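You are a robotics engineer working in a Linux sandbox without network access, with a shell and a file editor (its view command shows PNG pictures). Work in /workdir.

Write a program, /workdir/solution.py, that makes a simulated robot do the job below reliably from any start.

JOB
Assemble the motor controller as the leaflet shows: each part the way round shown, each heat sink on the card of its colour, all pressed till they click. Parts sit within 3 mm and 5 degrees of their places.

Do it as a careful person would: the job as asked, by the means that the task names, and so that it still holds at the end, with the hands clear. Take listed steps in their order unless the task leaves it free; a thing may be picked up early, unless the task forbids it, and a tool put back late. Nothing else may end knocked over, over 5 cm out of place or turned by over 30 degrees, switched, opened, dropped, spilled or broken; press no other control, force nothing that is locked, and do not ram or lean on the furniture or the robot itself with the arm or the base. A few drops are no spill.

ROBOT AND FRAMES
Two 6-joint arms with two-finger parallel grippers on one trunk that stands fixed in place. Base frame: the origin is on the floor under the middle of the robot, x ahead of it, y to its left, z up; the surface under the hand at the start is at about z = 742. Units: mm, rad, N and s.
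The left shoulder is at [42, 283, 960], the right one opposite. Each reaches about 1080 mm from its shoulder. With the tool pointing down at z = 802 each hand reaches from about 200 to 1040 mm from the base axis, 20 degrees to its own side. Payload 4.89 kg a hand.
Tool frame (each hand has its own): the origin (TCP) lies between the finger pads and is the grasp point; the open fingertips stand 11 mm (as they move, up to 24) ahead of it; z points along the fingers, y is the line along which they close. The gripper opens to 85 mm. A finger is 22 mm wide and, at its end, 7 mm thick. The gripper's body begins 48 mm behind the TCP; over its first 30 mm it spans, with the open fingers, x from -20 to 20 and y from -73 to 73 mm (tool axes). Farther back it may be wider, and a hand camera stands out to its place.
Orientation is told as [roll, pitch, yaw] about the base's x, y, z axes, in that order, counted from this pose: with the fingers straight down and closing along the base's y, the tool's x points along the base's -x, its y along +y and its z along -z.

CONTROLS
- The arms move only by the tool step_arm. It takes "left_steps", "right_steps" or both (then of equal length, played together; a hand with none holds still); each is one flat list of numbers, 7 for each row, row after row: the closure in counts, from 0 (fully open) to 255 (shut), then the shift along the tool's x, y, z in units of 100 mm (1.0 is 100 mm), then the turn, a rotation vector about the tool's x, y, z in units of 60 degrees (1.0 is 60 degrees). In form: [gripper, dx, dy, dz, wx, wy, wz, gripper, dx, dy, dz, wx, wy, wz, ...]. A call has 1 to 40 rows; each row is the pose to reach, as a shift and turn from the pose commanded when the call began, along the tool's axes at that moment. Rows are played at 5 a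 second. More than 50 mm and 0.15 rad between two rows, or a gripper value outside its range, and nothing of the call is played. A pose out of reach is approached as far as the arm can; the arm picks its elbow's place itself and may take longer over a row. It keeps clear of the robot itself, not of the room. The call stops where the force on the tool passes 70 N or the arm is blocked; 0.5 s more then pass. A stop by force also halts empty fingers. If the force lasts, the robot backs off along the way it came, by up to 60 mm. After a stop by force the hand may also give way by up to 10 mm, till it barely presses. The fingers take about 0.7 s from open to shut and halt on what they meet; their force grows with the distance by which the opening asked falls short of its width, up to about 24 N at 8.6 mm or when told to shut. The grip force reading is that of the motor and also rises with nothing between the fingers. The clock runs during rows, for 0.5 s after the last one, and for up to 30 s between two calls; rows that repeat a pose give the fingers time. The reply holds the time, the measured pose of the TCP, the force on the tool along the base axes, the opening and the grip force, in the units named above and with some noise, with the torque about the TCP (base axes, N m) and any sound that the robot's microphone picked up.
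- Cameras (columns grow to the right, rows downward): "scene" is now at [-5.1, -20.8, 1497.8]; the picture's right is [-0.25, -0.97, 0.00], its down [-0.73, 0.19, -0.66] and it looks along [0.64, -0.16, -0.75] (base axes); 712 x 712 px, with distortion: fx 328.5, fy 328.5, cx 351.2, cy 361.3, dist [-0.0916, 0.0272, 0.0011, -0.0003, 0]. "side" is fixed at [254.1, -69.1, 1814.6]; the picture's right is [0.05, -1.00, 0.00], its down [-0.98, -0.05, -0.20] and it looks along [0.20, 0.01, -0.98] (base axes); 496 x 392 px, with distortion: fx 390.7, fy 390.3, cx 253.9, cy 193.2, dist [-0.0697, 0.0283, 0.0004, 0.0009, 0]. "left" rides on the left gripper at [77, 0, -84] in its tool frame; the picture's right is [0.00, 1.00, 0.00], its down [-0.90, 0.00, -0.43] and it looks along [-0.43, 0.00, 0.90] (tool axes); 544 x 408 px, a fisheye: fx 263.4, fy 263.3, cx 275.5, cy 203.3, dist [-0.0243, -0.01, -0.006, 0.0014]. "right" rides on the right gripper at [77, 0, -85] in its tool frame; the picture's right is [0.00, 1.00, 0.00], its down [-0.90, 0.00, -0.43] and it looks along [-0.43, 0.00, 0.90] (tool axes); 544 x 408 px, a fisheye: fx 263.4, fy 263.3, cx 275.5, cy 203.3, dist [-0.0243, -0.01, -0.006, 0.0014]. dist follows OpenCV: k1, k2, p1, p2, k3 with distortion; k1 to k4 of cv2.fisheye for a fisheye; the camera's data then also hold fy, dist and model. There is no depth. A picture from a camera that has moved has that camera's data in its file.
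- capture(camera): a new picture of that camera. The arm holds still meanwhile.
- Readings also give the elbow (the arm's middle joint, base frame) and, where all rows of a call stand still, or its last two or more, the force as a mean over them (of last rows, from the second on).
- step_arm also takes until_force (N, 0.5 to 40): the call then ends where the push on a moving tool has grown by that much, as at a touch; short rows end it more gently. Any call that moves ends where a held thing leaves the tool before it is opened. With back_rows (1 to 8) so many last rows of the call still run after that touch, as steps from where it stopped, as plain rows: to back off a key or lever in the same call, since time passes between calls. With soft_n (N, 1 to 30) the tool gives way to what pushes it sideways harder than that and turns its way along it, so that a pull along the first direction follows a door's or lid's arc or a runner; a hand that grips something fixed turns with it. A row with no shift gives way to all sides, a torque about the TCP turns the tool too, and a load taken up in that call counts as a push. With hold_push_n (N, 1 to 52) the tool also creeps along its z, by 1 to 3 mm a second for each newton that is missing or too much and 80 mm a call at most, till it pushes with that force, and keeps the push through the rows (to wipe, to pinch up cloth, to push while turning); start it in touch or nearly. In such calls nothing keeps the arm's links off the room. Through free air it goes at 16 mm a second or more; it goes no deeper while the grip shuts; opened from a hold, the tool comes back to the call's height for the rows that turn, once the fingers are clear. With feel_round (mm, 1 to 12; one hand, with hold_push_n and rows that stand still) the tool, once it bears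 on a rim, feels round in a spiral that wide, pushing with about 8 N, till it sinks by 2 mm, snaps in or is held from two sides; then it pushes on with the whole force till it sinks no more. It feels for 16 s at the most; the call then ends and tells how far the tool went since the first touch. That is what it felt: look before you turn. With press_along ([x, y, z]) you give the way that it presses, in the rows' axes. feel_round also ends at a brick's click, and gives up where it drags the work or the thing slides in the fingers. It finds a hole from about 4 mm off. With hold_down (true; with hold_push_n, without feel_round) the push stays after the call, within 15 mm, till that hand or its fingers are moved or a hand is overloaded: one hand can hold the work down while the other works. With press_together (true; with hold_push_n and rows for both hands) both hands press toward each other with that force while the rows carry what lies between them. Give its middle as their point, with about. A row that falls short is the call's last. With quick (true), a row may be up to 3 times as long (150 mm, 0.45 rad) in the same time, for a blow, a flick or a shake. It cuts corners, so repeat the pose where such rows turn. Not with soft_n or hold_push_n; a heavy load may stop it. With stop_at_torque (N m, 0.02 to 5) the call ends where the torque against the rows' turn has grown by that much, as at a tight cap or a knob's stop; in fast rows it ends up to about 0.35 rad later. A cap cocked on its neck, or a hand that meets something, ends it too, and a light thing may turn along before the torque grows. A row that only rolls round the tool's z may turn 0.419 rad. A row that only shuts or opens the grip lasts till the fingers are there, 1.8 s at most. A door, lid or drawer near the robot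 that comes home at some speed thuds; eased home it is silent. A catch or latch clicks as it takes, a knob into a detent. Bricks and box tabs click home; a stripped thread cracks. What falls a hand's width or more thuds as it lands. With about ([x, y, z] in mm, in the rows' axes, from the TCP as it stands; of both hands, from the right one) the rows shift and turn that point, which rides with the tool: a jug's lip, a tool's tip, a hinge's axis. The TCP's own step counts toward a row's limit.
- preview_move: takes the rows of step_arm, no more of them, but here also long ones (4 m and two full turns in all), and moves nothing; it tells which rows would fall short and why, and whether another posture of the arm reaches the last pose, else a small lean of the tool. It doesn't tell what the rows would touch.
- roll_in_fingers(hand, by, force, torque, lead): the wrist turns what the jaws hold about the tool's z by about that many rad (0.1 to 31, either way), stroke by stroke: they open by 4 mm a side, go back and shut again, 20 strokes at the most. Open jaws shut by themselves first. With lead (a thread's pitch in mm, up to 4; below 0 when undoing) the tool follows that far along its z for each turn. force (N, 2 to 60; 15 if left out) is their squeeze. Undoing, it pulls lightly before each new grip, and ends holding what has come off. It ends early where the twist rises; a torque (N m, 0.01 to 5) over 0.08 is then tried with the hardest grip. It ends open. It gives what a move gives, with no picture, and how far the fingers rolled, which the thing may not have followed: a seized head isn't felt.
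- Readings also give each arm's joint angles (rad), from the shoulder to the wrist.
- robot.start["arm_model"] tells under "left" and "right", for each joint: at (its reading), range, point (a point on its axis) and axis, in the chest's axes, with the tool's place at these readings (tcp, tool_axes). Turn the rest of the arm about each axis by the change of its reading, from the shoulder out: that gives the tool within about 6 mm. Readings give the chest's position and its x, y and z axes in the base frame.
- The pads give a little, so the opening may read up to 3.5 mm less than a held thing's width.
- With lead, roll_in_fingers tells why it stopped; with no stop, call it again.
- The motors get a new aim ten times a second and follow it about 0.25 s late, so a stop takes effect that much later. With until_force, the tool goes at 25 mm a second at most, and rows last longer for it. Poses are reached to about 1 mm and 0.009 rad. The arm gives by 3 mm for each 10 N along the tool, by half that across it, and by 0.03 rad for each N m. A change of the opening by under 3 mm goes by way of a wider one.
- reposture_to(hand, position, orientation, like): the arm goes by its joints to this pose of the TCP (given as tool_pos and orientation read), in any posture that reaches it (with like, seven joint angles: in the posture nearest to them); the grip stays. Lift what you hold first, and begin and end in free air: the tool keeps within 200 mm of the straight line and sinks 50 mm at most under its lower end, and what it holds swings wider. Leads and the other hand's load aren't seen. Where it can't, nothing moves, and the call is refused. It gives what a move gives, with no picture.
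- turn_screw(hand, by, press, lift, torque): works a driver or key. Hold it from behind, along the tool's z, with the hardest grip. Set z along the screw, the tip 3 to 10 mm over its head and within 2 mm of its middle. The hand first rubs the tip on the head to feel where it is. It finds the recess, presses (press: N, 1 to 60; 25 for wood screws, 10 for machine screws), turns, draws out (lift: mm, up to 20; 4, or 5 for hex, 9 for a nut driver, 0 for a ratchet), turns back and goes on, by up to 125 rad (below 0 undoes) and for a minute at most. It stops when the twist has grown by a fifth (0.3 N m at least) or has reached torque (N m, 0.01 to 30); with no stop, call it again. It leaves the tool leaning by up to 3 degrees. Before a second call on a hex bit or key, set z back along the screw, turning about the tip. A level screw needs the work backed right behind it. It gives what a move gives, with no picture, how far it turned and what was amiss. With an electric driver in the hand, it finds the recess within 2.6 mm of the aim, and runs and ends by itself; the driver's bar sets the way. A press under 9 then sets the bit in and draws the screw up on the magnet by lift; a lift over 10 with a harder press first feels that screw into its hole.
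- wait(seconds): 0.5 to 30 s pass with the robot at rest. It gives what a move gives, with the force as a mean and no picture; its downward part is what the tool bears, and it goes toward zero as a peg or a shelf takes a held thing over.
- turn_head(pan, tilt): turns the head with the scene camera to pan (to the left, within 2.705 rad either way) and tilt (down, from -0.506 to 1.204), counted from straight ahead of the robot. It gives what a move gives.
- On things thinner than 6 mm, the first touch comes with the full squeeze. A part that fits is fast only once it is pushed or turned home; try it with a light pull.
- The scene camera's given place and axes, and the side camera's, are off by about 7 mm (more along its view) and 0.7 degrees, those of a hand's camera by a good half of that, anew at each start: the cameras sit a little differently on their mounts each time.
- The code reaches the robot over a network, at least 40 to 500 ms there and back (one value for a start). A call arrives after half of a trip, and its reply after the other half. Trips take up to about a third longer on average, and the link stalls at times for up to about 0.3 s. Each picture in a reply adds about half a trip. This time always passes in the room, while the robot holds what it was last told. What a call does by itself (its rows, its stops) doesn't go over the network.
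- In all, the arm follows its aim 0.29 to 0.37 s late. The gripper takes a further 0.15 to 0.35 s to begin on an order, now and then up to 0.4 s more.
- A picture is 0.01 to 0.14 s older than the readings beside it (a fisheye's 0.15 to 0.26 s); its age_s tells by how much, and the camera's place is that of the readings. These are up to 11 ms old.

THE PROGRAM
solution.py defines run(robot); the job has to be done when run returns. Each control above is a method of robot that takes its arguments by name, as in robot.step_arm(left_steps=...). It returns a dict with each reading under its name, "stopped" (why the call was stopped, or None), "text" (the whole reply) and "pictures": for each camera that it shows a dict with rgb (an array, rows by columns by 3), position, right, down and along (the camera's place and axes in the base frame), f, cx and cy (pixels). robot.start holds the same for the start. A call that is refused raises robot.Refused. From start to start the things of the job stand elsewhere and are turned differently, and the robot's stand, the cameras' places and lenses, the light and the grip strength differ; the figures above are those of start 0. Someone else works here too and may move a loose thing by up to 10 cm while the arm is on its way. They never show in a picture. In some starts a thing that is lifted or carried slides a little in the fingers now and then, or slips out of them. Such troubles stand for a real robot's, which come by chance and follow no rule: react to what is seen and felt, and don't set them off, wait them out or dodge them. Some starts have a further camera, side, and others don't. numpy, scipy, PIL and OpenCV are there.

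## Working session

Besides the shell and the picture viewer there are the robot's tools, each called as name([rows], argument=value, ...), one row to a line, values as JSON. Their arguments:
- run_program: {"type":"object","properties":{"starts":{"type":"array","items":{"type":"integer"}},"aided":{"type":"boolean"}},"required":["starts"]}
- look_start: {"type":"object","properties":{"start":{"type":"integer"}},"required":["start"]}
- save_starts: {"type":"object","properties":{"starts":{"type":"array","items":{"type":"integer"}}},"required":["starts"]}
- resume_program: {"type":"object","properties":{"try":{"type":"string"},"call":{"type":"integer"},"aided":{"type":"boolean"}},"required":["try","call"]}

Start 0 reads:
time: 0.0
left_tool_pos: [568.4, 218.7, 1067.5]
left_orientation: [0.0, 0.0, 0.0]
left_wrist_force: [-0.3, -0.7, 0.3]
left_torque: [0.01, -0.03, 0.0]
left_width: 85.1
left_grip_force: 0.1
left_joint angles: [0.129, 0.106, 0.0, 1.653, 1.759, 1.571, 0.129]
left_elbow: [102.6, 409.0, 1382.1]
right_tool_pos: [583.8, -262.1, 1059.1]
right_orientation: [0.0, 0.0, 0.0]
right_wrist_force: [0.4, -0.7, 0.7]
right_torque: [-0.01, 0.01, 0.03]
right_width: 85.1
right_grip_force: 0.1
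right_joint angles: [0.045, 0.11, 0.0, 1.669, 1.78, 1.571, 0.045]
right_elbow: [108.4, -409.6, 1382.8]
chest position: [0.0, 0.0, 960.1]
chest axes: [[1.0, 0.0, 0.0], [0.0, 1.0, 0.0], [0.0, 0.0, 1.0]]
head pan, tilt: [-0.251, 0.848]
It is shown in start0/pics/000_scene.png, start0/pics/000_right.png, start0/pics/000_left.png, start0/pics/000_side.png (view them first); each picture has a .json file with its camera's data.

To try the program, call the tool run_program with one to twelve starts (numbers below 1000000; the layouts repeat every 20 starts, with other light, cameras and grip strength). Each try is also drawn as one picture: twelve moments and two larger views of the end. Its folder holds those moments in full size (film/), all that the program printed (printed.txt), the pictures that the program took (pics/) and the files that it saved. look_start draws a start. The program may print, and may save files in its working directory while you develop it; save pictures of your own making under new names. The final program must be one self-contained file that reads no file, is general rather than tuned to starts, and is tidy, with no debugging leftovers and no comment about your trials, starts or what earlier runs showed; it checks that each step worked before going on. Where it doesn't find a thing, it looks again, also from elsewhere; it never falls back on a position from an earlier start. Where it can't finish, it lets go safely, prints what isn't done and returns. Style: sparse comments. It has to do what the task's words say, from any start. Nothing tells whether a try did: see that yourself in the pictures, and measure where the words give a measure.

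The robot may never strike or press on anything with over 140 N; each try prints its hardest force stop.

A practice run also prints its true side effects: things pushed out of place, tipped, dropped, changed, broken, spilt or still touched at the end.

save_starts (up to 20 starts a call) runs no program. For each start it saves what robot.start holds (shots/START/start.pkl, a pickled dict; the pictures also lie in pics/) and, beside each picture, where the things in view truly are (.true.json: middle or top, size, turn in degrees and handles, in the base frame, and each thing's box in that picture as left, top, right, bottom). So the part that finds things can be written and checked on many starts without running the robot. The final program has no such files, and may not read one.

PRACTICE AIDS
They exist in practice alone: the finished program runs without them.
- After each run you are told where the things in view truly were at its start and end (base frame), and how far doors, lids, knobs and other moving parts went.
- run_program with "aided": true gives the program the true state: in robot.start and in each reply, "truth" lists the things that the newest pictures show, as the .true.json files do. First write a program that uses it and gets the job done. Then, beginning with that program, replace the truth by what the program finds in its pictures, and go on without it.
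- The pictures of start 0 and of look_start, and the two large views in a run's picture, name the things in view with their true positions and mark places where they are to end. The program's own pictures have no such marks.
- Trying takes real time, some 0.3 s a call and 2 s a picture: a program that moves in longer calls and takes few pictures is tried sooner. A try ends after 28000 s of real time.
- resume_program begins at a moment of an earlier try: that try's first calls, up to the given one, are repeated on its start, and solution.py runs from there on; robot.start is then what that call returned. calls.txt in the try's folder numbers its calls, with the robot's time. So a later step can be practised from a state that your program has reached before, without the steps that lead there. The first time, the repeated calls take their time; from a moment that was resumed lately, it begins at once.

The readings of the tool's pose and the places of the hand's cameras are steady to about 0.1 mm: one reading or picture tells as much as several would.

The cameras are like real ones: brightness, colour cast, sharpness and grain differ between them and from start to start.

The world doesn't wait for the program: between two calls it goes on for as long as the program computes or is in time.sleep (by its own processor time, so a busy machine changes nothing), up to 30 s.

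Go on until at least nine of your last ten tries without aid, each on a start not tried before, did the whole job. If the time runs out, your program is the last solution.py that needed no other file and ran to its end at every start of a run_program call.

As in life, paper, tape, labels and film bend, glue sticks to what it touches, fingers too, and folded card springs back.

```bash
cd /workdir; ls -laR . | head -50; cat start0/pics/*.json; nproc; free -g; python3 -c "import cv2, scipy, numpy; print(cv2.__version__, scipy.__version__, numpy.__version__)"
```

```text
.:
total 16
drwxr-xr-x  4 agent agent 4096 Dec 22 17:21 .
drwxr-xr-x 22 root  root  4096 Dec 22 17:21 ..
drwxr-xr-x  2 agent agent 4096 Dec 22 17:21 pics
drwxr-xr-x  3 agent agent 4096 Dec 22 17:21 start0

./pics:
total 8
drwxr-xr-x 2 agent agent 4096 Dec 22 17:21 .
drwxr-xr-x 4 agent agent 4096 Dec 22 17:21 ..

./start0:
total 12
drwxr-xr-x 3 agent agent 4096 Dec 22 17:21 .
drwxr-xr-x 4 agent agent 4096 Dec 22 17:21 ..
drwxr-xr-x 2 agent agent 4096 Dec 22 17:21 pics

./start0/pics:
total 1560
drwxr-xr-x 2 agent agent   4096 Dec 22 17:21 .
drwxr-xr-x 3 agent agent   4096 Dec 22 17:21 ..
-rw-r--r-- 1 agent agent    267 Jan  1  1970 000_left.json
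-rw-r--r-- 1 agent agent 325540 Jan  1  1970 000_left.png
-rw-r--r-- 1 agent agent    265 Jan  1  1970 000_right.json
-rw-r--r-- 1 agent agent 330226 Jan  1  1970 000_right.png
-rw-r--r-- 1 agent agent    272 Jan  1  1970 000_scene.json
-rw-r--r-- 1 agent agent 622607 Jan  1  1970 000_scene.png
-rw-r--r-- 1 agent agent    271 Jan  1  1970 000_side.json
-rw-r--r-- 1 agent agent 284205 Jan  1  1970 000_side.png
{"position": [490.5, 218.2, 1151.8], "right": [-0.0004, 1.0, 0.0009], "down": [0.9023, -0.0001, 0.431], "along": [0.431, 0.0009, -0.9023], "f": 263.4, "cx": 275.5, "cy": 203.3, "fy": 263.3, "dist": [-0.0243, -0.01, -0.006, 0.0014], "model": "fisheye", "age_s": 0.206}{"position": [506.6, -261.8, 1144.1], "right": [0.0, 1.0, 0.001], "down": [0.9023, -0.0004, 0.4309], "along": [0.4309, 0.0009, -0.9023], "f": 263.4, "cx": 275.5, "cy": 203.3, "fy": 263.3, "dist": [-0.0243, -0.01, -0.006, 0.0014], "model": "fisheye", "age_s": 0.221}{"position": [-5.1, -20.8, 1497.8], "right": [-0.2492, -0.9685, 0.0], "down": [-0.7268, 0.187, -0.6609], "along": [0.64, -0.1647, -0.7505], "f": 328.5, "cx": 351.2, "cy": 361.3, "fy": 328.5, "dist": [-0.0916, 0.0272, 0.0011, -0.0003, 0], "model": "radial", "age_s": 0.032}{"position": [254.1, -69.1, 1814.6], "right": [0.0546, -0.9985, 0.0], "down": [-0.978, -0.0535, -0.2016], "along": [0.2013, 0.011, -0.9795], "f": 390.7, "cx": 253.9, "cy": 193.2, "fy": 390.3, "dist": [-0.0697, 0.0283, 0.0004, 0.0009, 0], "model": "radial", "age_s": 0.07}2
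               total        used        free      shared  buff/cache   available
Mem:               3           0           3           0           0           3
Swap:              0           0           0
4.12.0 1.16.1 2.3.5
```

View /workdir/start0/pics/000_scene.png

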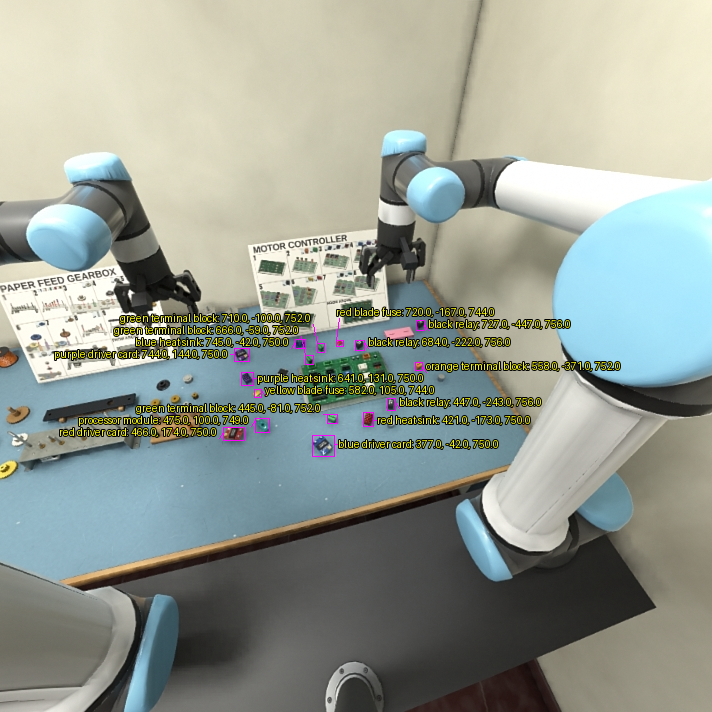

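View /workdir/start0/pics/000_right.png

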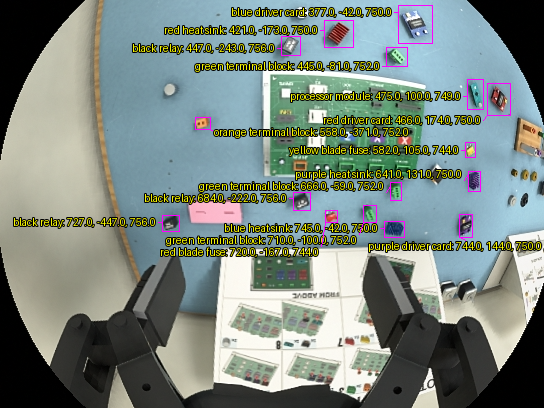

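View /workdir/start0/pics/000_left.png

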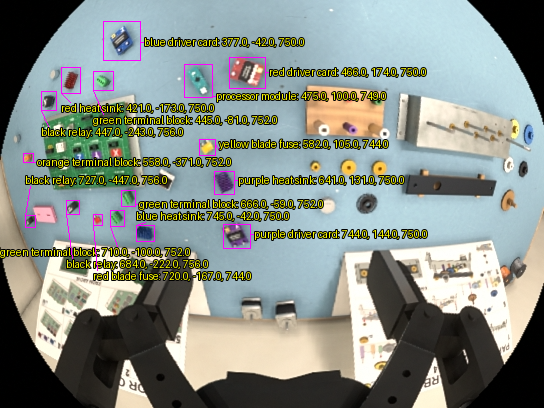

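View /workdir/start0/pics/000_side.png

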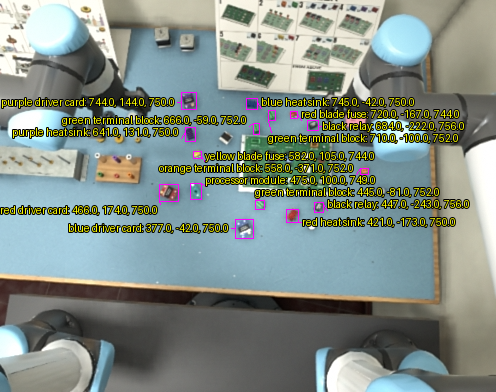

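save_starts(starts=[0,1,2,3,4,5,6,7,8,9,10,11,12,13,14,15,16,17,18,19])

```text
shots/0: start.pkl, pics/000_scene.true.json, pics/000_right.true.json, pics/000_left.true.json, pics/000_side.true.json
shots/1: start.pkl, pics/000_scene.true.json, pics/000_right.true.json, pics/000_left.true.json, pics/000_side.true.json
shots/2: start.pkl, pics/000_scene.true.json, pics/000_right.true.json, pics/000_left.true.json, pics/000_side.true.json
shots/3: start.pkl, pics/000_scene.true.json, pics/000_right.true.json, pics/000_left.true.json, pics/000_side.true.json
shots/4: start.pkl, pics/000_scene.true.json, pics/000_right.true.json, pics/000_left.true.json, pics/000_side.true.json
shots/5: start.pkl, pics/000_scene.true.json, pics/000_right.true.json, pics/000_left.true.json, pics/000_side.true.json
shots/6: start.pkl, pics/000_scene.true.json, pics/000_right.true.json, pics/000_left.true.json, pics/000_side.true.json
shots/7: start.pkl, pics/000_scene.true.json, pics/000_right.true.json, pics/000_left.true.json, pics/000_side.true.json
shots/8: start.pkl, pics/000_scene.true.json, pics/000_right.true.json, pics/000_left.true.json, pics/000_side.true.json
shots/9: start.pkl, pics/000_scene.true.json, pics/000_right.true.json, pics/000_left.true.json, pics/000_side.true.json
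shots/10: start.pkl, pics/000_scene.true.json, pics/000_right.true.json, pics/000_left.true.json, pics/000_side.true.json
shots/11: start.pkl, pics/000_scene.true.json, pics/000_right.true.json, pics/000_left.true.json, pics/000_side.true.json
shots/12: start.pkl, pics/000_scene.true.json, pics/000_right.true.json, pics/000_left.true.json, pics/000_side.true.json
shots/13: start.pkl, pics/000_scene.true.json, pics/000_right.true.json, pics/000_left.true.json, pics/000_side.true.json
shots/14: start.pkl, pics/000_scene.true.json, pics/000_right.true.json, pics/000_left.true.json, pics/000_side.true.json
shots/15: start.pkl, pics/000_scene.true.json, pics/000_right.true.json, pics/000_left.true.json, pics/000_side.true.json
shots/16: start.pkl, pics/000_scene.true.json, pics/000_right.true.json, pics/000_left.true.json, pics/000_side.true.json
shots/17: start.pkl, pics/000_scene.true.json, pics/000_right.true.json, pics/000_left.true.json, pics/000_side.true.json
shots/18: start.pkl, pics/000_scene.true.json, pics/000_right.true.json, pics/000_left.true.json, pics/000_side.true.json
shots/19: start.pkl, pics/000_scene.true.json, pics/000_right.true.json, pics/000_left.true.json, pics/000_side.true.json
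```

```bash
cd /workdir; ls shots/0 shots/0/pics; cat shots/0/pics/000_scene.true.json; echo; python3 -c "
import pickle
s=pickle.load(open('shots/0/start.pkl','rb'))
for k,v in s.items():
    if k=='pictures':
        for c,p in v.items(): print(c,{a:(b if a!='rgb' else b.shape) for a,b in p.items()})
    else: print(k,repr(v))
"; pip list 2>/dev/null; which gcc g++ cc
```

```text
shots/0:
pics
start.pkl

shots/0/pics:
000_left.json
000_left.png
000_left.true.json
000_right.json
000_right.png
000_right.true.json
000_scene.json
000_scene.png
000_scene.true.json
000_side.json
000_side.png
000_side.true.json
{"time_s": 0.0, "things": [{"name": "red driver card", "centre": [466.0, 174.0, 750.0], "size": [34.0, 44.0, 16.0], "yaw": 159.0, "tilt": 0, "foot_top_z": [742.0, 758.0], "box": [223, 427, 244, 440]}, {"name": "red heat sink", "centre": [421.0, -173.0, 750.0], "size": [30.0, 20.0, 16.0], "yaw": -33.0, "tilt": 0, "foot_top_z": [742.0, 758.0], "box": [363, 412, 373, 426]}, {"name": "purple driver card", "centre": [744.0, 144.0, 750.0], "size": [34.0, 44.0, 16.0], "yaw": -69.0, "tilt": 0, "foot_top_z": [742.0, 758.0], "box": [234, 348, 249, 361]}, {"name": "purple heat sink", "centre": [641.0, 131.0, 750.0], "size": [30.0, 20.0, 16.0], "yaw": 22.0, "tilt": 0, "foot_top_z": [742.0, 758.0], "box": [241, 372, 253, 385]}, {"name": "blue driver card", "centre": [377.0, -42.0, 750.0], "size": [34.0, 44.0, 16.0], "yaw": -62.0, "tilt": 0, "foot_top_z": [742.0, 758.0], "box": [312, 435, 334, 456]}, {"name": "blue heat sink", "centre": [745.0, -42.0, 750.0], "size": [30.0, 20.0, 16.0], "yaw": 82.0, "tilt": 0, "foot_top_z": [742.0, 758.0], "box": [295, 339, 305, 348]}, {"name": "green terminal block", "centre": [445.0, -81.0, 752.0], "size": [22.0, 13.0, 21.0], "yaw": 51.0, "tilt":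 0, "foot_top_z": [742.0, 763.0], "box": [327, 414, 337, 423]}, {"name": "green terminal block", "centre": [666.0, -59.0, 752.0], "size": [22.0, 13.0, 21.0], "yaw": -160.0, "tilt": 0, "foot_top_z": [742.0, 763.0], "box": [305, 355, 313, 364]}, {"name": "green terminal block", "centre": [710.0, -100.0, 752.0], "size": [22.0, 13.0, 21.0], "yaw": 30.0, "tilt": 0, "foot_top_z": [742.0, 763.0], "box": [317, 343, 324, 352]}, {"name": "orange terminal block", "centre": [558.0, -371.0, 752.0], "size": [16.0, 13.0, 21.0], "yaw": 103.0, "tilt": 0, "foot_top_z": [742.0, 763.0], "box": [415, 362, 422, 370]}, {"name": "black relay", "centre": [727.0, -447.0, 756.0], "size": [22.0, 16.0, 28.0], "yaw": -72.0, "tilt": 0, "foot_top_z": [742.0, 770.0], "box": [416, 320, 424, 330]}, {"name": "black relay", "centre": [447.0, -243.0, 756.0], "size": [22.0, 16.0, 28.0], "yaw": -28.0, "tilt": 0, "foot_top_z": [742.0, 770.0], "box": [387, 398, 395, 410]}, {"name": "black relay", "centre": [684.0, -222.0, 756.0], "size": [22.0, 16.0, 28.0], "yaw": -63.0, "tilt": 0, "foot_top_z": [742.0, 770.0], "box": [355, 340, 364, 350]}, {"name": "red blade fuse", "centre": [720.0, -167.0, 744.0], "size": [19.0, 5.0, 19.0], "yaw": 115.0, "tilt": 87, "foot_top_z": [741.0, 747.0], "box": [336, 340, 343, 346]}, {"name": "yellow blade fuse", "centre": [582.0, 105.0, 744.0], "size": [19.0, 5.0, 19.0], "yaw": 123.0, "tilt": 87, "foot_top_z": [741.0, 747.0], "box": [254, 389, 261, 397]}, {"name": "processor module", "centre": [475.0, 100.0, 749.0], "size": [46.0, 18.0, 14.0], "yaw": -152.0, "tilt": 0, "foot_top_z": [742.0, 756.0], "box": [255, 418, 269, 432]}]}
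stopped None
text 'time: 0.0\nleft_tool_pos: [568.4, 218.7, 1067.5]\nleft_orientation: [0.0, 0.0, 0.0]\nleft_wrist_force: [-0.3, -0.7, 0.3]\nleft_torque: [0.01, -0.03, 0.0]\nleft_width: 85.1\nleft_grip_force: 0.1\nleft_joint angles: [0.129, 0.106, 0.0, 1.653, 1.759, 1.571, 0.129]\nleft_elbow: [102.6, 409.0, 1382.1]\nright_tool_pos: [583.8, -262.1, 1059.1]\nright_orientation: [0.0, 0.0, 0.0]\nright_wrist_force: [0.4, -0.7, 0.7]\nright_torque: [-0.01, 0.01, 0.03]\nright_width: 85.1\nright_grip_force: 0.1\nright_joint angles: [0.045, 0.11, 0.0, 1.669, 1.78, 1.571, 0.045]\nright_elbow: [108.4, -409.6, 1382.8]\nchest position: [0.0, 0.0, 960.1]\nchest axes: [[1.0, 0.0, 0.0], [0.0, 1.0, 0.0], [0.0, 0.0, 1.0]]\nhead pan, tilt: [-0.251, 0.848]'
time 0.0
left_tool_pos [568.4, 218.7, 1067.5]
left_orientation [0.0, 0.0, 0.0]
left_wrist_force [-0.3, -0.7, 0.3]
left_torque [0.01, -0.03, 0.0]
left_width 85.1
left_grip_force 0.1
left_joint angles [0.129, 0.106, 0.0, 1.653, 1.759, 1.571, 0.129]
left_elbow [102.6, 409.0, 1382.1]
right_tool_pos [583.8, -262.1, 1059.1]
right_orientation [0.0, 0.0, 0.0]
right_wrist_force [0.4, -0.7, 0.7]
right_torque [-0.01, 0.01, 0.03]
right_width 85.1
right_grip_force 0.1
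right_joint angles [0.045, 0.11, 0.0, 1.669, 1.78, 1.571, 0.045]
right_elbow [108.4, -409.6, 1382.8]
chest position [0.0, 0.0, 960.1]
chest axes [[1.0, 0.0, 0.0], [0.0, 1.0, 0.0], [0.0, 0.0, 1.0]]
head pan, tilt [-0.251, 0.848]
scene {'position': array([  -5.1,  -20.8, 1497.8]), 'right': array([-0.2492, -0.9685,  0.    ]), 'down': array([-0.7268,  0.187 , -0.6609]), 'along': array([ 0.64  , -0.1647, -0.7505]), 'f': 328.5, 'cx': 351.2, 'cy': 361.3, 'fy': 328.5, 'dist': array([-0.0916,  0.0272,  0.0011, -0.0003,  0.    ]), 'model': 'radial', 'age_s': 0.032, 'rgb': (712, 712, 3)}
right {'position': array([ 506.6, -261.8, 1144.1]), 'right': array([0.   , 1.   , 0.001]), 'down': array([ 9.023e-01, -4.000e-04,  4.309e-01]), 'along': array([ 4.309e-01,  9.000e-04, -9.023e-01]), 'f': 263.4, 'cx': 275.5, 'cy': 203.3, 'fy': 263.3, 'dist': array([-0.0243, -0.01  , -0.006 ,  0.0014]), 'model': 'fisheye', 'age_s': 0.221, 'rgb': (408, 544, 3)}
left {'position': array([ 490.5,  218.2, 1151.8]), 'right': array([-4.e-04,  1.e+00,  9.e-04]), 'down': array([ 9.023e-01, -1.000e-04,  4.310e-01]), 'along': array([ 4.310e-01,  9.000e-04, -9.023e-01]), 'f': 263.4, 'cx': 275.5, 'cy': 203.3, 'fy': 263.3, 'dist': array([-0.0243, -0.01  , -0.006 ,  0.0014]), 'model': 'fisheye', 'age_s': 0.206, 'rgb': (408, 544, 3)}
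side {'position': array([ 254.1,  -69.1, 1814.6]), 'right': array([ 0.0546, -0.9985,  0.    ]), 'down': array([-0.978 , -0.0535, -0.2016]), 'along': array([ 0.2013,  0.011 , -0.9795]), 'f': 390.7, 'cx': 253.9, 'cy': 193.2, 'fy': 390.3, 'dist': array([-0.0697,  0.0283,  0.0004,  0.0009,  0.    ]), 'model': 'radial', 'age_s': 0.07, 'rgb': (392, 496, 3)}
arm_model {'left': {'at': [0.1295, 0.10629, 0.0, 1.6523, 1.75894, 1.57045, 0.12985], 'range': [[-2.96706, 2.96706], [-1.65806, 1.95477], [0.0, 0.0], [0.03491, 2.86234], [-1.15192, 4.76475], [-2.96706, 2.96706], [-3.05433, 3.05433]], 'point': [[60.0, 420.0, 0.0], [42.2, 283.2, 0.0], [42.2, 283.2, 0.0], [103.8, 407.2, 422.6], [485.7, 357.5, 349.4], [469.3, 231.6, 349.4], [568.5, 218.6, 249.4]], 'axis': [[0.0, 0.0, -1.0], [0.1292, 0.9916, 0.0], [0.0, 0.0, 0.0], [0.1292, 0.9916, 0.0], [-0.1292, -0.9916, 0.0], [0.9916, -0.1292, 0.0002], [-0.0002, 0.0003, 1.0]], 'slides': [False, False, False, False, False, False, False], 'tcp': [568.5, 218.6, 107.4], 'tool_axes': [[-1.0, -0.0003, -0.0002], [-0.0003, 1.0, -0.0003], [0.0002, -0.0003, -1.0]]}, 'right': {'at': [0.04538, 0.11065, 0.0, 1.66871, 1.77954, 1.5708, 0.04538], 'range': [[-2.96706, 2.96706], [-1.65806, 1.95477], [0.0, 0.0], [0.03491, 2.86234], [-1.15192, 4.76475], [-2.96706, 2.96706], [-3.05433, 3.05433]], 'point': [[60.0, -420.0, 0.0], [53.8, -282.1, 0.0], [53.8, -282.1, 0.0], [106.6, -410.9, 422.4], [489.7, -393.5, 341.2], [483.9, -266.6, 341.2], [583.8, -262.1, 241.2]], 'axis': [[0.0, 0.0, 1.0], [-0.0453, 0.999, 0.0], [0.0, 0.0, 0.0], [-0.0453, 0.999, 0.0], [0.0453, -0.999, 0.0], [-0.999, -0.0453, -0.0001], [0.0001, 0.0, -1.0]], 'slides': [False, False, False, False, False, False, False], 'tcp': [583.9, -262.1, 99.2], 'tool_axes': [[-1.0, 0.0, -0.0001], [0.0, 1.0, 0.0], [0.0001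, 0.0, -1.0]]}}which: no gcc in (/usr/local/sbin:/usr/local/bin:/usr/sbin:/usr/bin:/sbin:/bin)
which: no g++ in (/usr/local/sbin:/usr/local/bin:/usr/sbin:/usr/bin:/sbin:/bin)
which: no cc in (/usr/local/sbin:/usr/local/bin:/usr/sbin:/usr/bin:/sbin:/bin)
```

```bash
cd /workdir; python3 -m pip list 2>/dev/null; python3 --version; mkdir -p v; python3 -c "
import cv2,numpy as np
for cam in ['scene']:
  for g in range(2):
    ims=[]
    for s in range(g*6,g*6+6):
        im=cv2.imread(f'shots/{s}/pics/000_{cam}.png')
        ims.append(im[150:600,:])
    cv2.imwrite(f'v/m_{cam}_{g}.png',np.vstack([np.hstack(ims[i:i+2]) for i in (0,2,4)]))
"
python3 - <<'E'
import pickle,json,collections
for s in range(20):
    st=pickle.load(open(f'/workdir/shots/{s}/start.pkl','rb'))
    th={}
    for c in ['scene','left','right','side']:
        try: t=json.load(open(f'/workdir/shots/{s}/pics/000_{c}.true.json'))
        except: continue
        for x in t['things']: th[(x['name'],tuple(x['centre']))]=x
    cnt=collections.Counter(k[0] for k in th)
    print(s,list(st['pictures'].keys()) if 'pictures' in st else [k for k in st if k in ('scene','side')],st['left_tool_pos'],st['right_tool_pos'],st['head pan, tilt'],st['chest position'])
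    print('   ',dict(cnt))
E
```

```text
Python 3.13.15
0 ['scene', 'right', 'left', 'side'] [568.4, 218.7, 1067.5] [583.8, -262.1, 1059.1] [-0.251, 0.848] [0.0, 0.0, 960.1]
    {'red driver card': 1, 'red heat sink': 1, 'purple driver card': 1, 'purple heat sink': 1, 'blue driver card': 1, 'blue heat sink': 1, 'green terminal block': 3, 'orange terminal block': 1, 'black relay': 3, 'red blade fuse': 1, 'yellow blade fuse': 1, 'processor module': 1}
1 ['scene', 'right', 'left', 'side'] [472.7, -35.7, 1101.7] [465.8, -525.6, 1026.3] [-0.311, 0.885] [-0.0, -0.1, 959.9]
    {'red driver card': 1, 'red heat sink': 1, 'purple driver card': 1, 'purple heat sink': 1, 'blue driver card': 1, 'blue heat sink': 1, 'green terminal block': 3, 'orange terminal block': 1, 'black relay': 3, 'red blade fuse': 1, 'yellow blade fuse': 1, 'processor module': 1}
2 ['scene', 'right', 'left', 'side'] [552.2, 95.7, 1085.9] [526.8, -365.3, 998.0] [-0.178, 0.728] [0.1, -0.0, 960.2]
    {'red driver card': 1, 'red heat sink': 1, 'purple driver card': 1, 'purple heat sink': 1, 'blue driver card': 1, 'blue heat sink': 1, 'green terminal block': 3, 'orange terminal block': 1, 'black relay': 3, 'red blade fuse': 1, 'yellow blade fuse': 1, 'processor module': 1}
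3 ['scene', 'right', 'left', 'side'] [598.1, 295.4, 1027.6] [581.5, -335.2, 1022.2] [-0.278, 0.96] [-0.1, 0.0, 960.0]
    {'red driver card': 1, 'red heat sink': 1, 'purple driver card': 1, 'purple heat sink': 1, 'blue driver card': 1, 'blue heat sink': 1, 'green terminal block': 3, 'orange terminal block': 1, 'black relay': 3, 'red blade fuse': 1, 'yellow blade fuse': 1, 'processor module': 1}
4 ['scene', 'right', 'left', 'side'] [550.0, 108.6, 1016.3] [679.0, -425.5, 1045.6] [-0.159, 0.881] [-0.0, -0.1, 960.0]
    {'red driver card': 1, 'red heat sink': 1, 'purple driver card': 1, 'purple heat sink': 1, 'blue driver card': 1, 'blue heat sink': 1, 'green terminal block': 3, 'orange terminal block': 1, 'black relay': 3, 'red blade fuse': 1, 'yellow blade fuse': 1, 'processor module': 1}
5 ['scene', 'right', 'left', 'side'] [559.0, 42.0, 1078.4] [515.5, -424.3, 1093.0] [-0.257, 0.923] [0.0, 0.0, 959.9]
    {'red driver card': 1, 'red heat sink': 1, 'purple driver card': 1, 'purple heat sink': 1, 'blue driver card': 1, 'blue heat sink': 1, 'green terminal block': 3, 'orange terminal block': 1, 'black relay': 3, 'red blade fuse': 1, 'yellow blade fuse': 1, 'processor module': 1}
6 ['scene', 'right', 'left', 'side'] [534.4, 169.2, 1061.8] [462.2, -317.2, 1075.9] [-0.201, 1.049] [-0.0, -0.1, 959.9]
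    {'red driver card': 1, 'red heat sink': 1, 'purple driver card': 1, 'purple heat sink': 1, 'blue driver card': 1, 'blue heat sink': 1, 'green terminal block': 3, 'orange terminal block': 1, 'black relay': 3, 'red blade fuse': 1, 'yellow blade fuse': 1, 'processor module': 1}
7 ['scene', 'right', 'left', 'side'] [594.1, 191.0, 1067.4] [591.9, -311.5, 1079.0] [0.028, 0.859] [0.1, -0.1, 959.8]
    {'red driver card': 1, 'red heat sink': 1, 'purple driver card': 1, 'purple heat sink': 1, 'blue driver card': 1, 'blue heat sink': 1, 'green terminal block': 3, 'orange terminal block': 1, 'black relay': 3, 'red blade fuse': 1, 'yellow blade fuse': 1, 'processor module': 1}
8 ['scene', 'right', 'left', 'side'] [591.5, 140.6, 1069.4] [558.3, -244.4, 1101.8] [-0.253, 0.853] [-0.0, 0.0, 959.9]
    {'red driver card': 1, 'red heat sink': 1, 'purple driver card': 1, 'purple heat sink': 1, 'blue driver card': 1, 'blue heat sink': 1, 'green terminal block': 3, 'orange terminal block': 1, 'black relay': 3, 'red blade fuse': 1, 'yellow blade fuse': 1, 'processor module': 1}
9 ['scene', 'right', 'left', 'side'] [597.8, 136.2, 1068.3] [678.5, -372.2, 1045.6] [-0.122, 0.925] [-0.1, -0.1, 960.1]
    {'red driver card': 1, 'red heat sink': 1, 'purple driver card': 1, 'purple heat sink': 1, 'blue driver card': 1, 'blue heat sink': 1, 'green terminal block': 3, 'orange terminal block': 1, 'black relay': 3, 'red blade fuse': 1, 'yellow blade fuse': 1, 'processor module': 1}
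10 ['scene', 'right', 'left', 'side'] [551.1, 102.9, 995.5] [408.4, -383.9, 1009.5] [-0.175, 0.817] [0.1, 0.0, 959.9]
    {'red driver card': 1, 'red heat sink': 1, 'purple driver card': 1, 'purple heat sink': 1, 'blue driver card': 1, 'blue heat sink': 1, 'green terminal block': 3, 'orange terminal block': 1, 'black relay': 3, 'red blade fuse': 1, 'yellow blade fuse': 1, 'processor module': 1}
11 ['scene', 'right', 'left', 'side'] [474.1, -5.5, 1102.1] [495.3, -411.4, 1088.4] [-0.251, 0.866] [-0.2, -0.2, 960.2]
    {'red driver card': 1, 'red heat sink': 1, 'purple driver card': 1, 'purple heat sink': 1, 'blue driver card': 1, 'blue heat sink': 1, 'green terminal block': 3, 'orange terminal block': 1, 'black relay': 3, 'red blade fuse': 1, 'yellow blade fuse': 1, 'processor module': 1}
12 ['scene', 'right', 'left', 'side'] [547.2, 120.6, 1042.4] [486.6, -446.5, 1016.1] [-0.227, 0.935] [-0.0, -0.3, 959.9]
    {'red driver card': 1, 'red heat sink': 1, 'purple driver card': 1, 'purple heat sink': 1, 'blue driver card': 1, 'blue heat sink': 1, 'green terminal block': 3, 'orange terminal block': 1, 'black relay': 3, 'red blade fuse': 1, 'yellow blade fuse': 1, 'processor module': 1}
13 ['scene', 'right', 'left', 'side'] [681.4, 159.0, 994.1] [576.2, -383.5, 1009.9] [-0.325, 0.951] [0.0, -0.1, 960.2]
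    {'red driver card': 1, 'red heat sink': 1, 'purple driver card': 1, 'purple heat sink': 1, 'blue driver card': 1, 'blue heat sink': 1, 'green terminal block': 3, 'orange terminal block': 1, 'black relay': 3, 'red blade fuse': 1, 'yellow blade fuse': 1, 'processor module': 1}
14 ['scene', 'right', 'left', 'side'] [558.8, 43.9, 1029.3] [484.8, -420.1, 1078.1] [-0.227, 0.791] [0.0, -0.1, 960.0]
    {'red driver card': 1, 'red heat sink': 1, 'purple driver card': 1, 'purple heat sink': 1, 'blue driver card': 1, 'blue heat sink': 1, 'green terminal block': 3, 'orange terminal block': 1, 'black relay': 3, 'red blade fuse': 1, 'yellow blade fuse': 1, 'processor module': 1}
15 ['scene', 'right', 'left', 'side'] [536.6, 162.9, 1046.5] [607.0, -322.8, 1030.5] [-0.278, 0.853] [0.1, 0.0, 960.0]
    {'red driver card': 1, 'red heat sink': 1, 'purple driver card': 1, 'purple heat sink': 1, 'blue driver card': 1, 'blue heat sink': 1, 'green terminal block': 3, 'orange terminal block': 1, 'black relay': 3, 'red blade fuse': 1, 'yellow blade fuse': 1, 'processor module': 1}
16 ['scene', 'right', 'left', 'side'] [551.4, 100.0, 1039.2] [477.2, -366.7, 1029.4] [-0.262, 0.948] [0.1, 0.2, 960.0]
    {'red driver card': 1, 'red heat sink': 1, 'purple driver card': 1, 'purple heat sink': 1, 'blue driver card': 1, 'blue heat sink': 1, 'green terminal block': 3, 'orange terminal block': 1, 'black relay': 3, 'red blade fuse': 1, 'yellow blade fuse': 1, 'processor module': 1}
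17 ['scene', 'right', 'left', 'side'] [601.8, 214.5, 995.4] [700.5, -374.9, 1054.0] [-0.01, 0.88] [0.0, 0.1, 959.9]
    {'red driver card': 1, 'red heat sink': 1, 'purple driver card': 1, 'purple heat sink': 1, 'blue driver card': 1, 'blue heat sink': 1, 'green terminal block': 3, 'orange terminal block': 1, 'black relay': 3, 'red blade fuse': 1, 'yellow blade fuse': 1, 'processor module': 1}
18 ['scene', 'right', 'left', 'side'] [643.1, 71.0, 992.7] [441.9, -344.7, 1037.2] [-0.208, 0.867] [-0.0, -0.0, 960.0]
    {'red driver card': 1, 'red heat sink': 1, 'purple driver card': 1, 'purple heat sink': 1, 'blue driver card': 1, 'blue heat sink': 1, 'green terminal block': 3, 'orange terminal block': 1, 'black relay': 3, 'red blade fuse': 1, 'yellow blade fuse': 1, 'processor module': 1}
19 ['scene', 'right', 'left', 'side'] [588.7, 213.4, 1053.1] [569.1, -422.3, 1046.9] [-0.101, 0.846] [-0.1, 0.2, 959.9]
    {'red driver card': 1, 'red heat sink': 1, 'purple driver card': 1, 'purple heat sink': 1, 'blue driver card': 1, 'blue heat sink': 1, 'green terminal block': 3, 'orange terminal block': 1, 'black relay': 3, 'red blade fuse': 1, 'yellow blade fuse': 1, 'processor module': 1}
```

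View /workdir/v/m_scene_0.png

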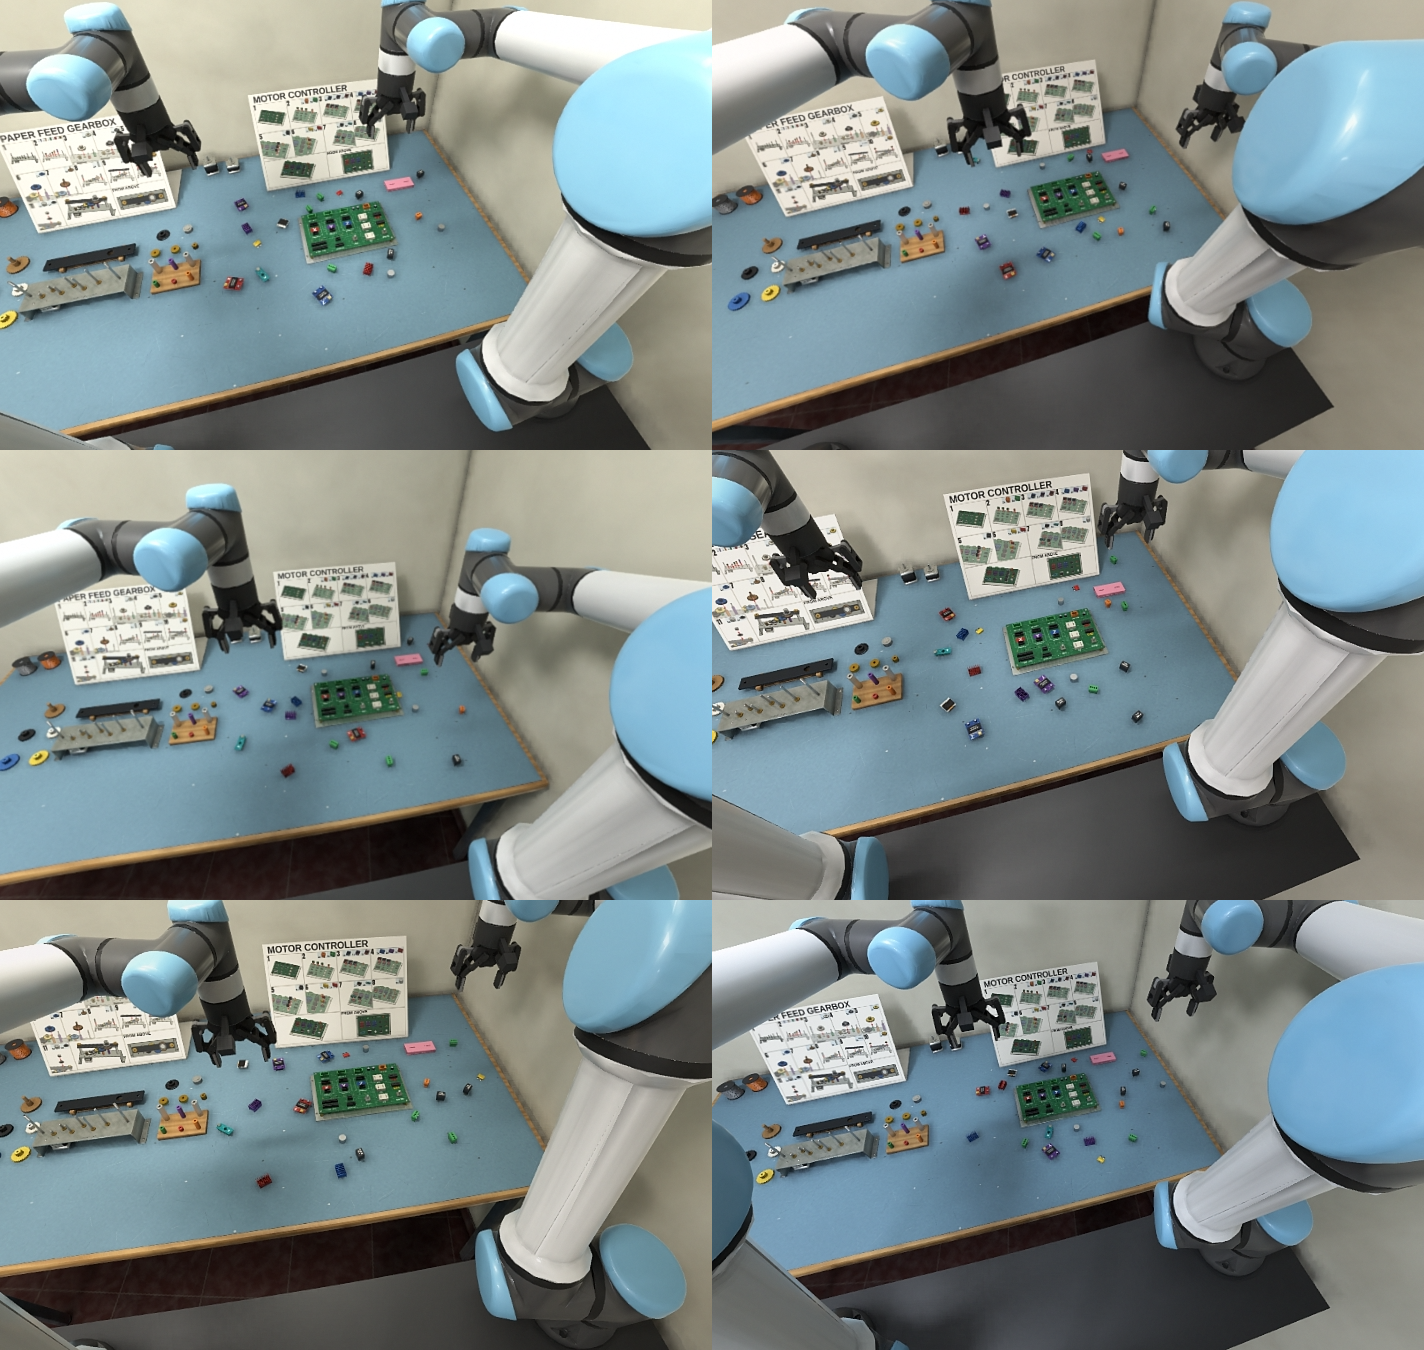

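View /workdir/v/m_scene_1.png

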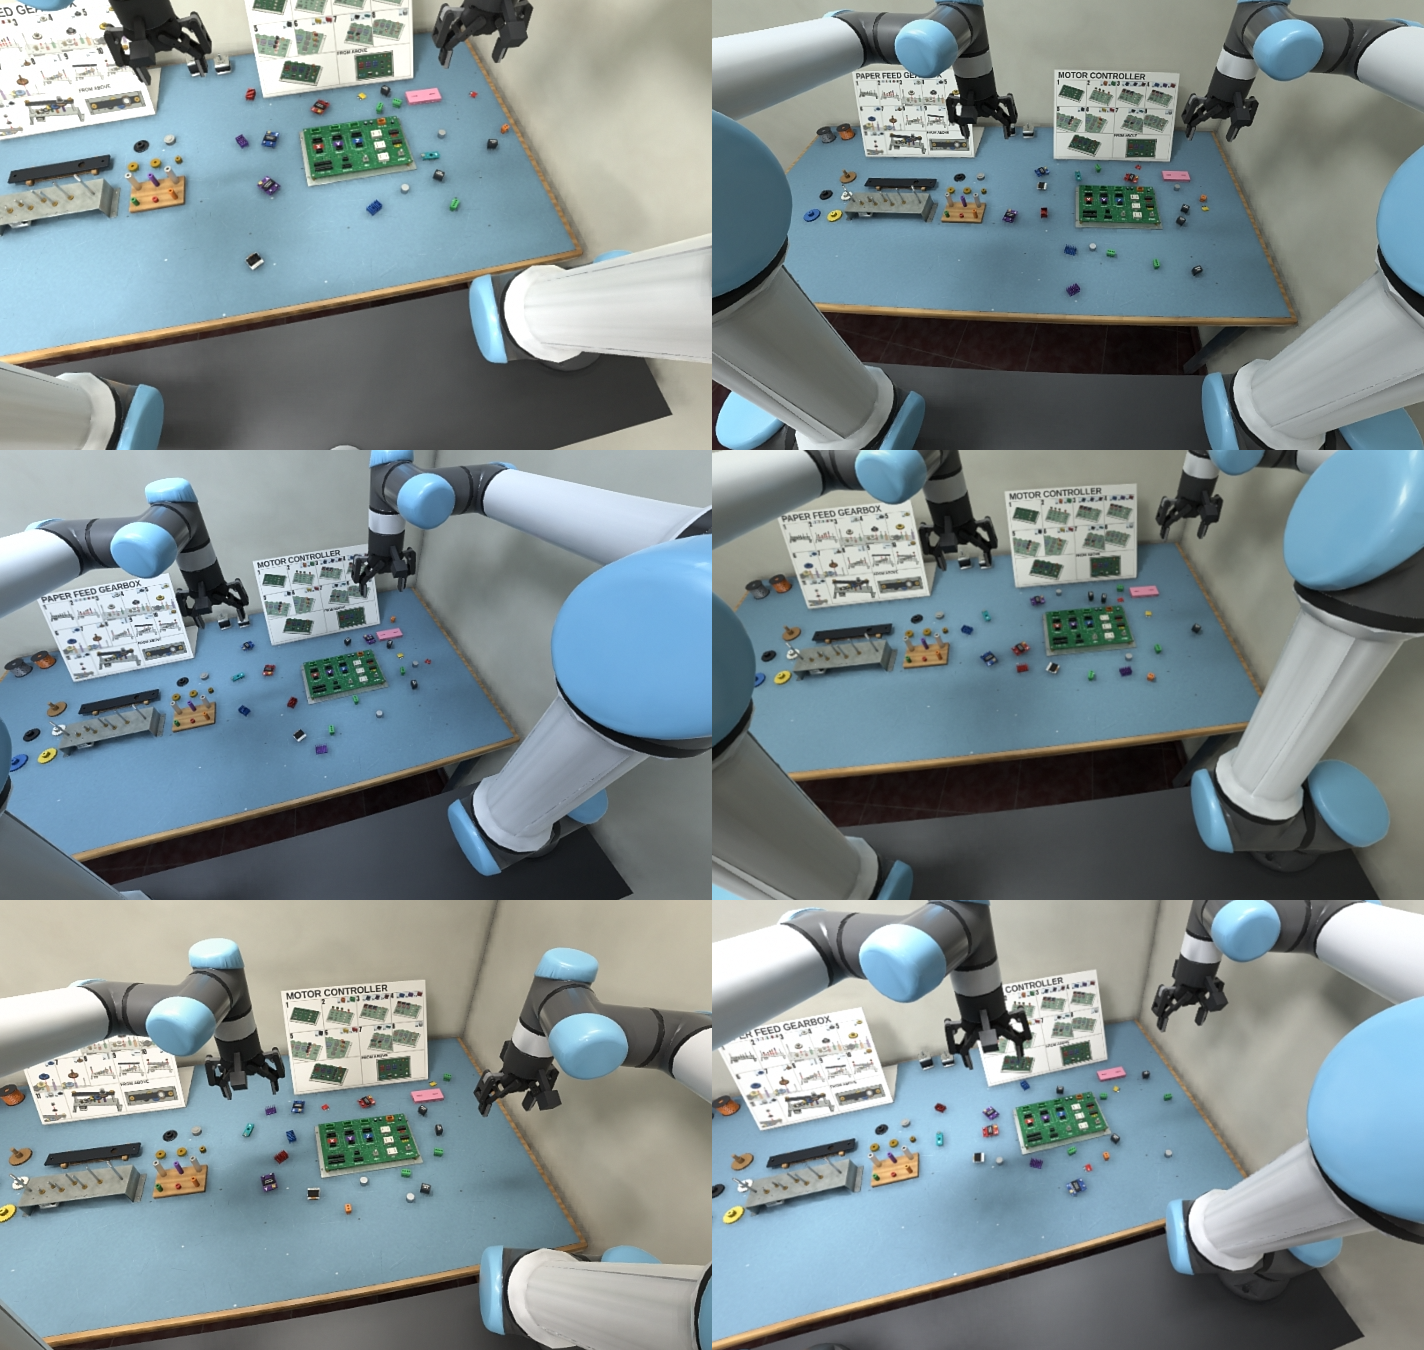

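```bash
cd /workdir; cat > lib.py <<'E'
import numpy as np, cv2, pickle, json
from scipy.spatial.transform import Rotation as Rot
R0=np.diag([-1.,1.,-1.])
def rpy2R(o): return Rot.from_euler('xyz',o).as_matrix()@R0
class Cam:
    def __init__(s,p,rgb=None):
        s.pos=np.array(p['position'],float); s.R=np.array([p['right'],p['down'],p['along']],float).T
        u,_,vt=np.linalg.svd(s.R); s.R=u@vt
        s.f=p['f']; s.fy=p.get('fy',s.f); s.cx=p['cx']; s.cy=p['cy']; s.dist=np.array(p.get('dist',[0]*5),float); s.model=p.get('model','radial')
        s.rgb=p.get('rgb') if rgb is None else rgb
    def proj(s,P):
        P=np.asarray(P,float); q=(P-s.pos)@s.R
        if s.model=='fisheye':
            r=np.hypot(q[...,0],q[...,1])+1e-9; th=np.arctan2(r,q[...,2]); t2=th*th; k=s.dist
            d=th*(1+t2*(k[0]+t2*(k[1]+t2*(k[2]+t2*k[3]))))/r
            x=q[...,0]*d; y=q[...,1]*d
        else:
            a=q[...,0]/q[...,2]; b=q[...,1]/q[...,2]; r2=a*a+b*b; k=s.dist
            d=1+r2*(k[0]+r2*(k[1]+r2*k[4]))
            x=a*d+2*k[2]*a*b+k[3]*(r2+2*a*a); y=b*d+k[2]*(r2+2*b*b)+2*k[3]*a*b
        return np.stack([x*s.f+s.cx,y*s.fy+s.cy],-1)
    def ray(s,uv):
        uv=np.asarray(uv,float); sh=uv.shape[:-1]
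        K=np.array([[s.f,0,s.cx],[0,s.fy,s.cy],[0,0,1]])
        if s.model=='fisheye':
            x=(uv[...,0]-s.cx)/s.f; y=(uv[...,1]-s.cy)/s.fy; rd=np.hypot(x,y)+1e-12; th=rd.copy(); k=s.dist
            for _ in range(8):
                t2=th*th; th=rd/(1+t2*(k[0]+t2*(k[1]+t2*(k[2]+t2*k[3]))))
            d=np.stack([x/rd*np.sin(th),y/rd*np.sin(th),np.cos(th)],-1)
        else:
            n=cv2.undistortPoints(uv.reshape(-1,1,2),K,s.dist).reshape(sh+(2,))
            d=np.concatenate([n,np.ones(sh+(1,))],-1); d/=np.linalg.norm(d,axis=-1,keepdims=True)
        return d@s.R.T
    def onz(s,uv,z):
        d=s.ray(uv); return s.pos+d*((z-s.pos[2])/d[...,2])[...,None]
    def plane(s,o,ex,ey,w,h):
        j,i=np.meshgrid(np.arange(w)-(w-1)/2,np.arange(h)-(h-1)/2)
        uv=s.proj(np.asarray(o)+j[...,None]*np.asarray(ex)+i[...,None]*np.asarray(ey)).astype(np.float32)
        return cv2.remap(s.rgb,uv[...,0],uv[...,1],cv2.INTER_CUBIC)
    def top(s,x,y,z,w,h,res):
        return s.plane([x,y,z],[0,-res,0],[-res,0,0],int(w/res),int(h/res))
def load(path):
    path=path.replace('.png','').replace('.json','')
    return Cam(json.load(open(path+'.json')),cv2.imread(path+'.png')[...,::-1].copy())
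def save(name,rgb): cv2.imwrite(name,np.ascontiguousarray(rgb[...,::-1]))
def tri(cams,uvs):
    A=np.zeros((3,3));b=np.zeros(3)
    for c,uv in zip(cams,uvs):
        d=c.ray(np.array(uv,float)); M=np.eye(3)-np.outer(d,d); A+=M; b+=M@c.pos
    return np.linalg.solve(A,b)
E
python3 - <<'E'
from lib import *
sc=load('shots/0/pics/000_scene'); sd=load('shots/0/pics/000_side'); r=load('shots/0/pics/000_right')
print(sc.onz([265,340],742),sc.onz([391,321],742))
print(tri([sc,sd],[[248,245],[213,0]]))
print(sd.onz([218,88],742),sd.onz([362,95],742))
a=np.hstack([sc.top(600,-150,742,900,700,1),sd.top(600,-150,742,900,700,1)])
b=np.hstack([r.top(600,-150,742,900,700,1),load('shots/0/pics/000_left').top(600,-150,742,900,700,1)])
save('v/a.png',np.vstack([a,b]))
E
python3 - <<'E'
import json,numpy as np
P=[]
for s in range(20):
    t=json.load(open(f'/workdir/shots/{s}/pics/000_scene.true.json'))['things']
    c=np.array([x['centre'] for x in t])
    d=np.linalg.norm(c[:,None,:2]-c[None,:,:2],axis=-1)+np.eye(len(c))*999
    print(s,len(t),c.min(0),c.max(0),round(d.min()),[(x['name'],x['tilt']) for x in t if x['tilt']>0])
E
```

```text
[799.90498236  63.48968348 742.        ] [ 784.65780233 -365.77093601  742.        ]
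[ 849.85277612   51.63801855 1053.68792092]
[789.30237195  67.61681487 742.        ] [ 791.29464405 -362.68114473  742.        ]
0 16 [ 377. -447.  744.] [745. 174. 756.] 60 [('red blade fuse', 87), ('yellow blade fuse', 87)]
1 16 [ 411. -474.  744.] [902.  91. 756.] 56 [('red blade fuse', 87), ('yellow blade fuse', 87)]
2 16 [ 401. -474.  744.] [897. 200. 756.] 53 [('red blade fuse', 87), ('yellow blade fuse', 98)]
3 16 [ 280. -426.  744.] [838. 153. 756.] 46 [('red blade fuse', 87), ('yellow blade fuse', 87)]
4 16 [ 423. -506.  744.] [822. 215. 756.] 60 [('red blade fuse', 87), ('yellow blade fuse', 87)]
5 16 [ 364. -522.  744.] [785. 130. 756.] 54 [('red blade fuse', 87), ('yellow blade fuse', 87)]
6 16 [ 365. -538.  744.] [802. 123. 756.] 50 [('red blade fuse', 87), ('yellow blade fuse', 87)]
7 16 [ 375. -432.  744.] [857. 179. 756.] 33 [('red blade fuse', 87), ('yellow blade fuse', 87)]
8 16 [ 374. -450.  744.] [842. 193. 756.] 57 [('red blade fuse', 87), ('yellow blade fuse', 87)]
9 16 [ 468. -474.  744.] [831. 212. 756.] 43 [('red blade fuse', 87), ('yellow blade fuse', 87)]
10 16 [ 382. -451.  744.] [775. 162. 756.] 52 [('red blade fuse', 87), ('yellow blade fuse', 87)]
11 16 [ 347. -497.  744.] [736. 203. 756.] 59 [('red blade fuse', 87), ('yellow blade fuse', 87)]
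12 16 [ 440. -447.  744.] [777. 146. 756.] 41 [('red blade fuse', 87), ('yellow blade fuse', 87)]
13 16 [ 340. -535.  744.] [780. 149. 756.] 54 [('red blade fuse', 70), ('yellow blade fuse', 87)]
14 16 [ 468. -560.  744.] [758. 157. 756.] 68 [('red blade fuse', 87), ('yellow blade fuse', 87)]
15 16 [ 446. -545.  744.] [898. 137. 756.] 61 [('red blade fuse', 110), ('yellow blade fuse', 87)]
16 16 [ 403. -582.  744.] [805. 117. 756.] 44 [('red blade fuse', 87), ('yellow blade fuse', 87)]
17 16 [ 369. -392.  744.] [854. 148. 756.] 48 [('red blade fuse', 87), ('yellow blade fuse', 87)]
18 16 [ 396. -504.  744.] [880. 161. 756.] 42 [('red blade fuse', 87), ('yellow blade fuse', 87)]
19 16 [ 509. -454.  744.] [940. 198. 756.] 59 [('red blade fuse', 87), ('yellow blade fuse', 87)]
```

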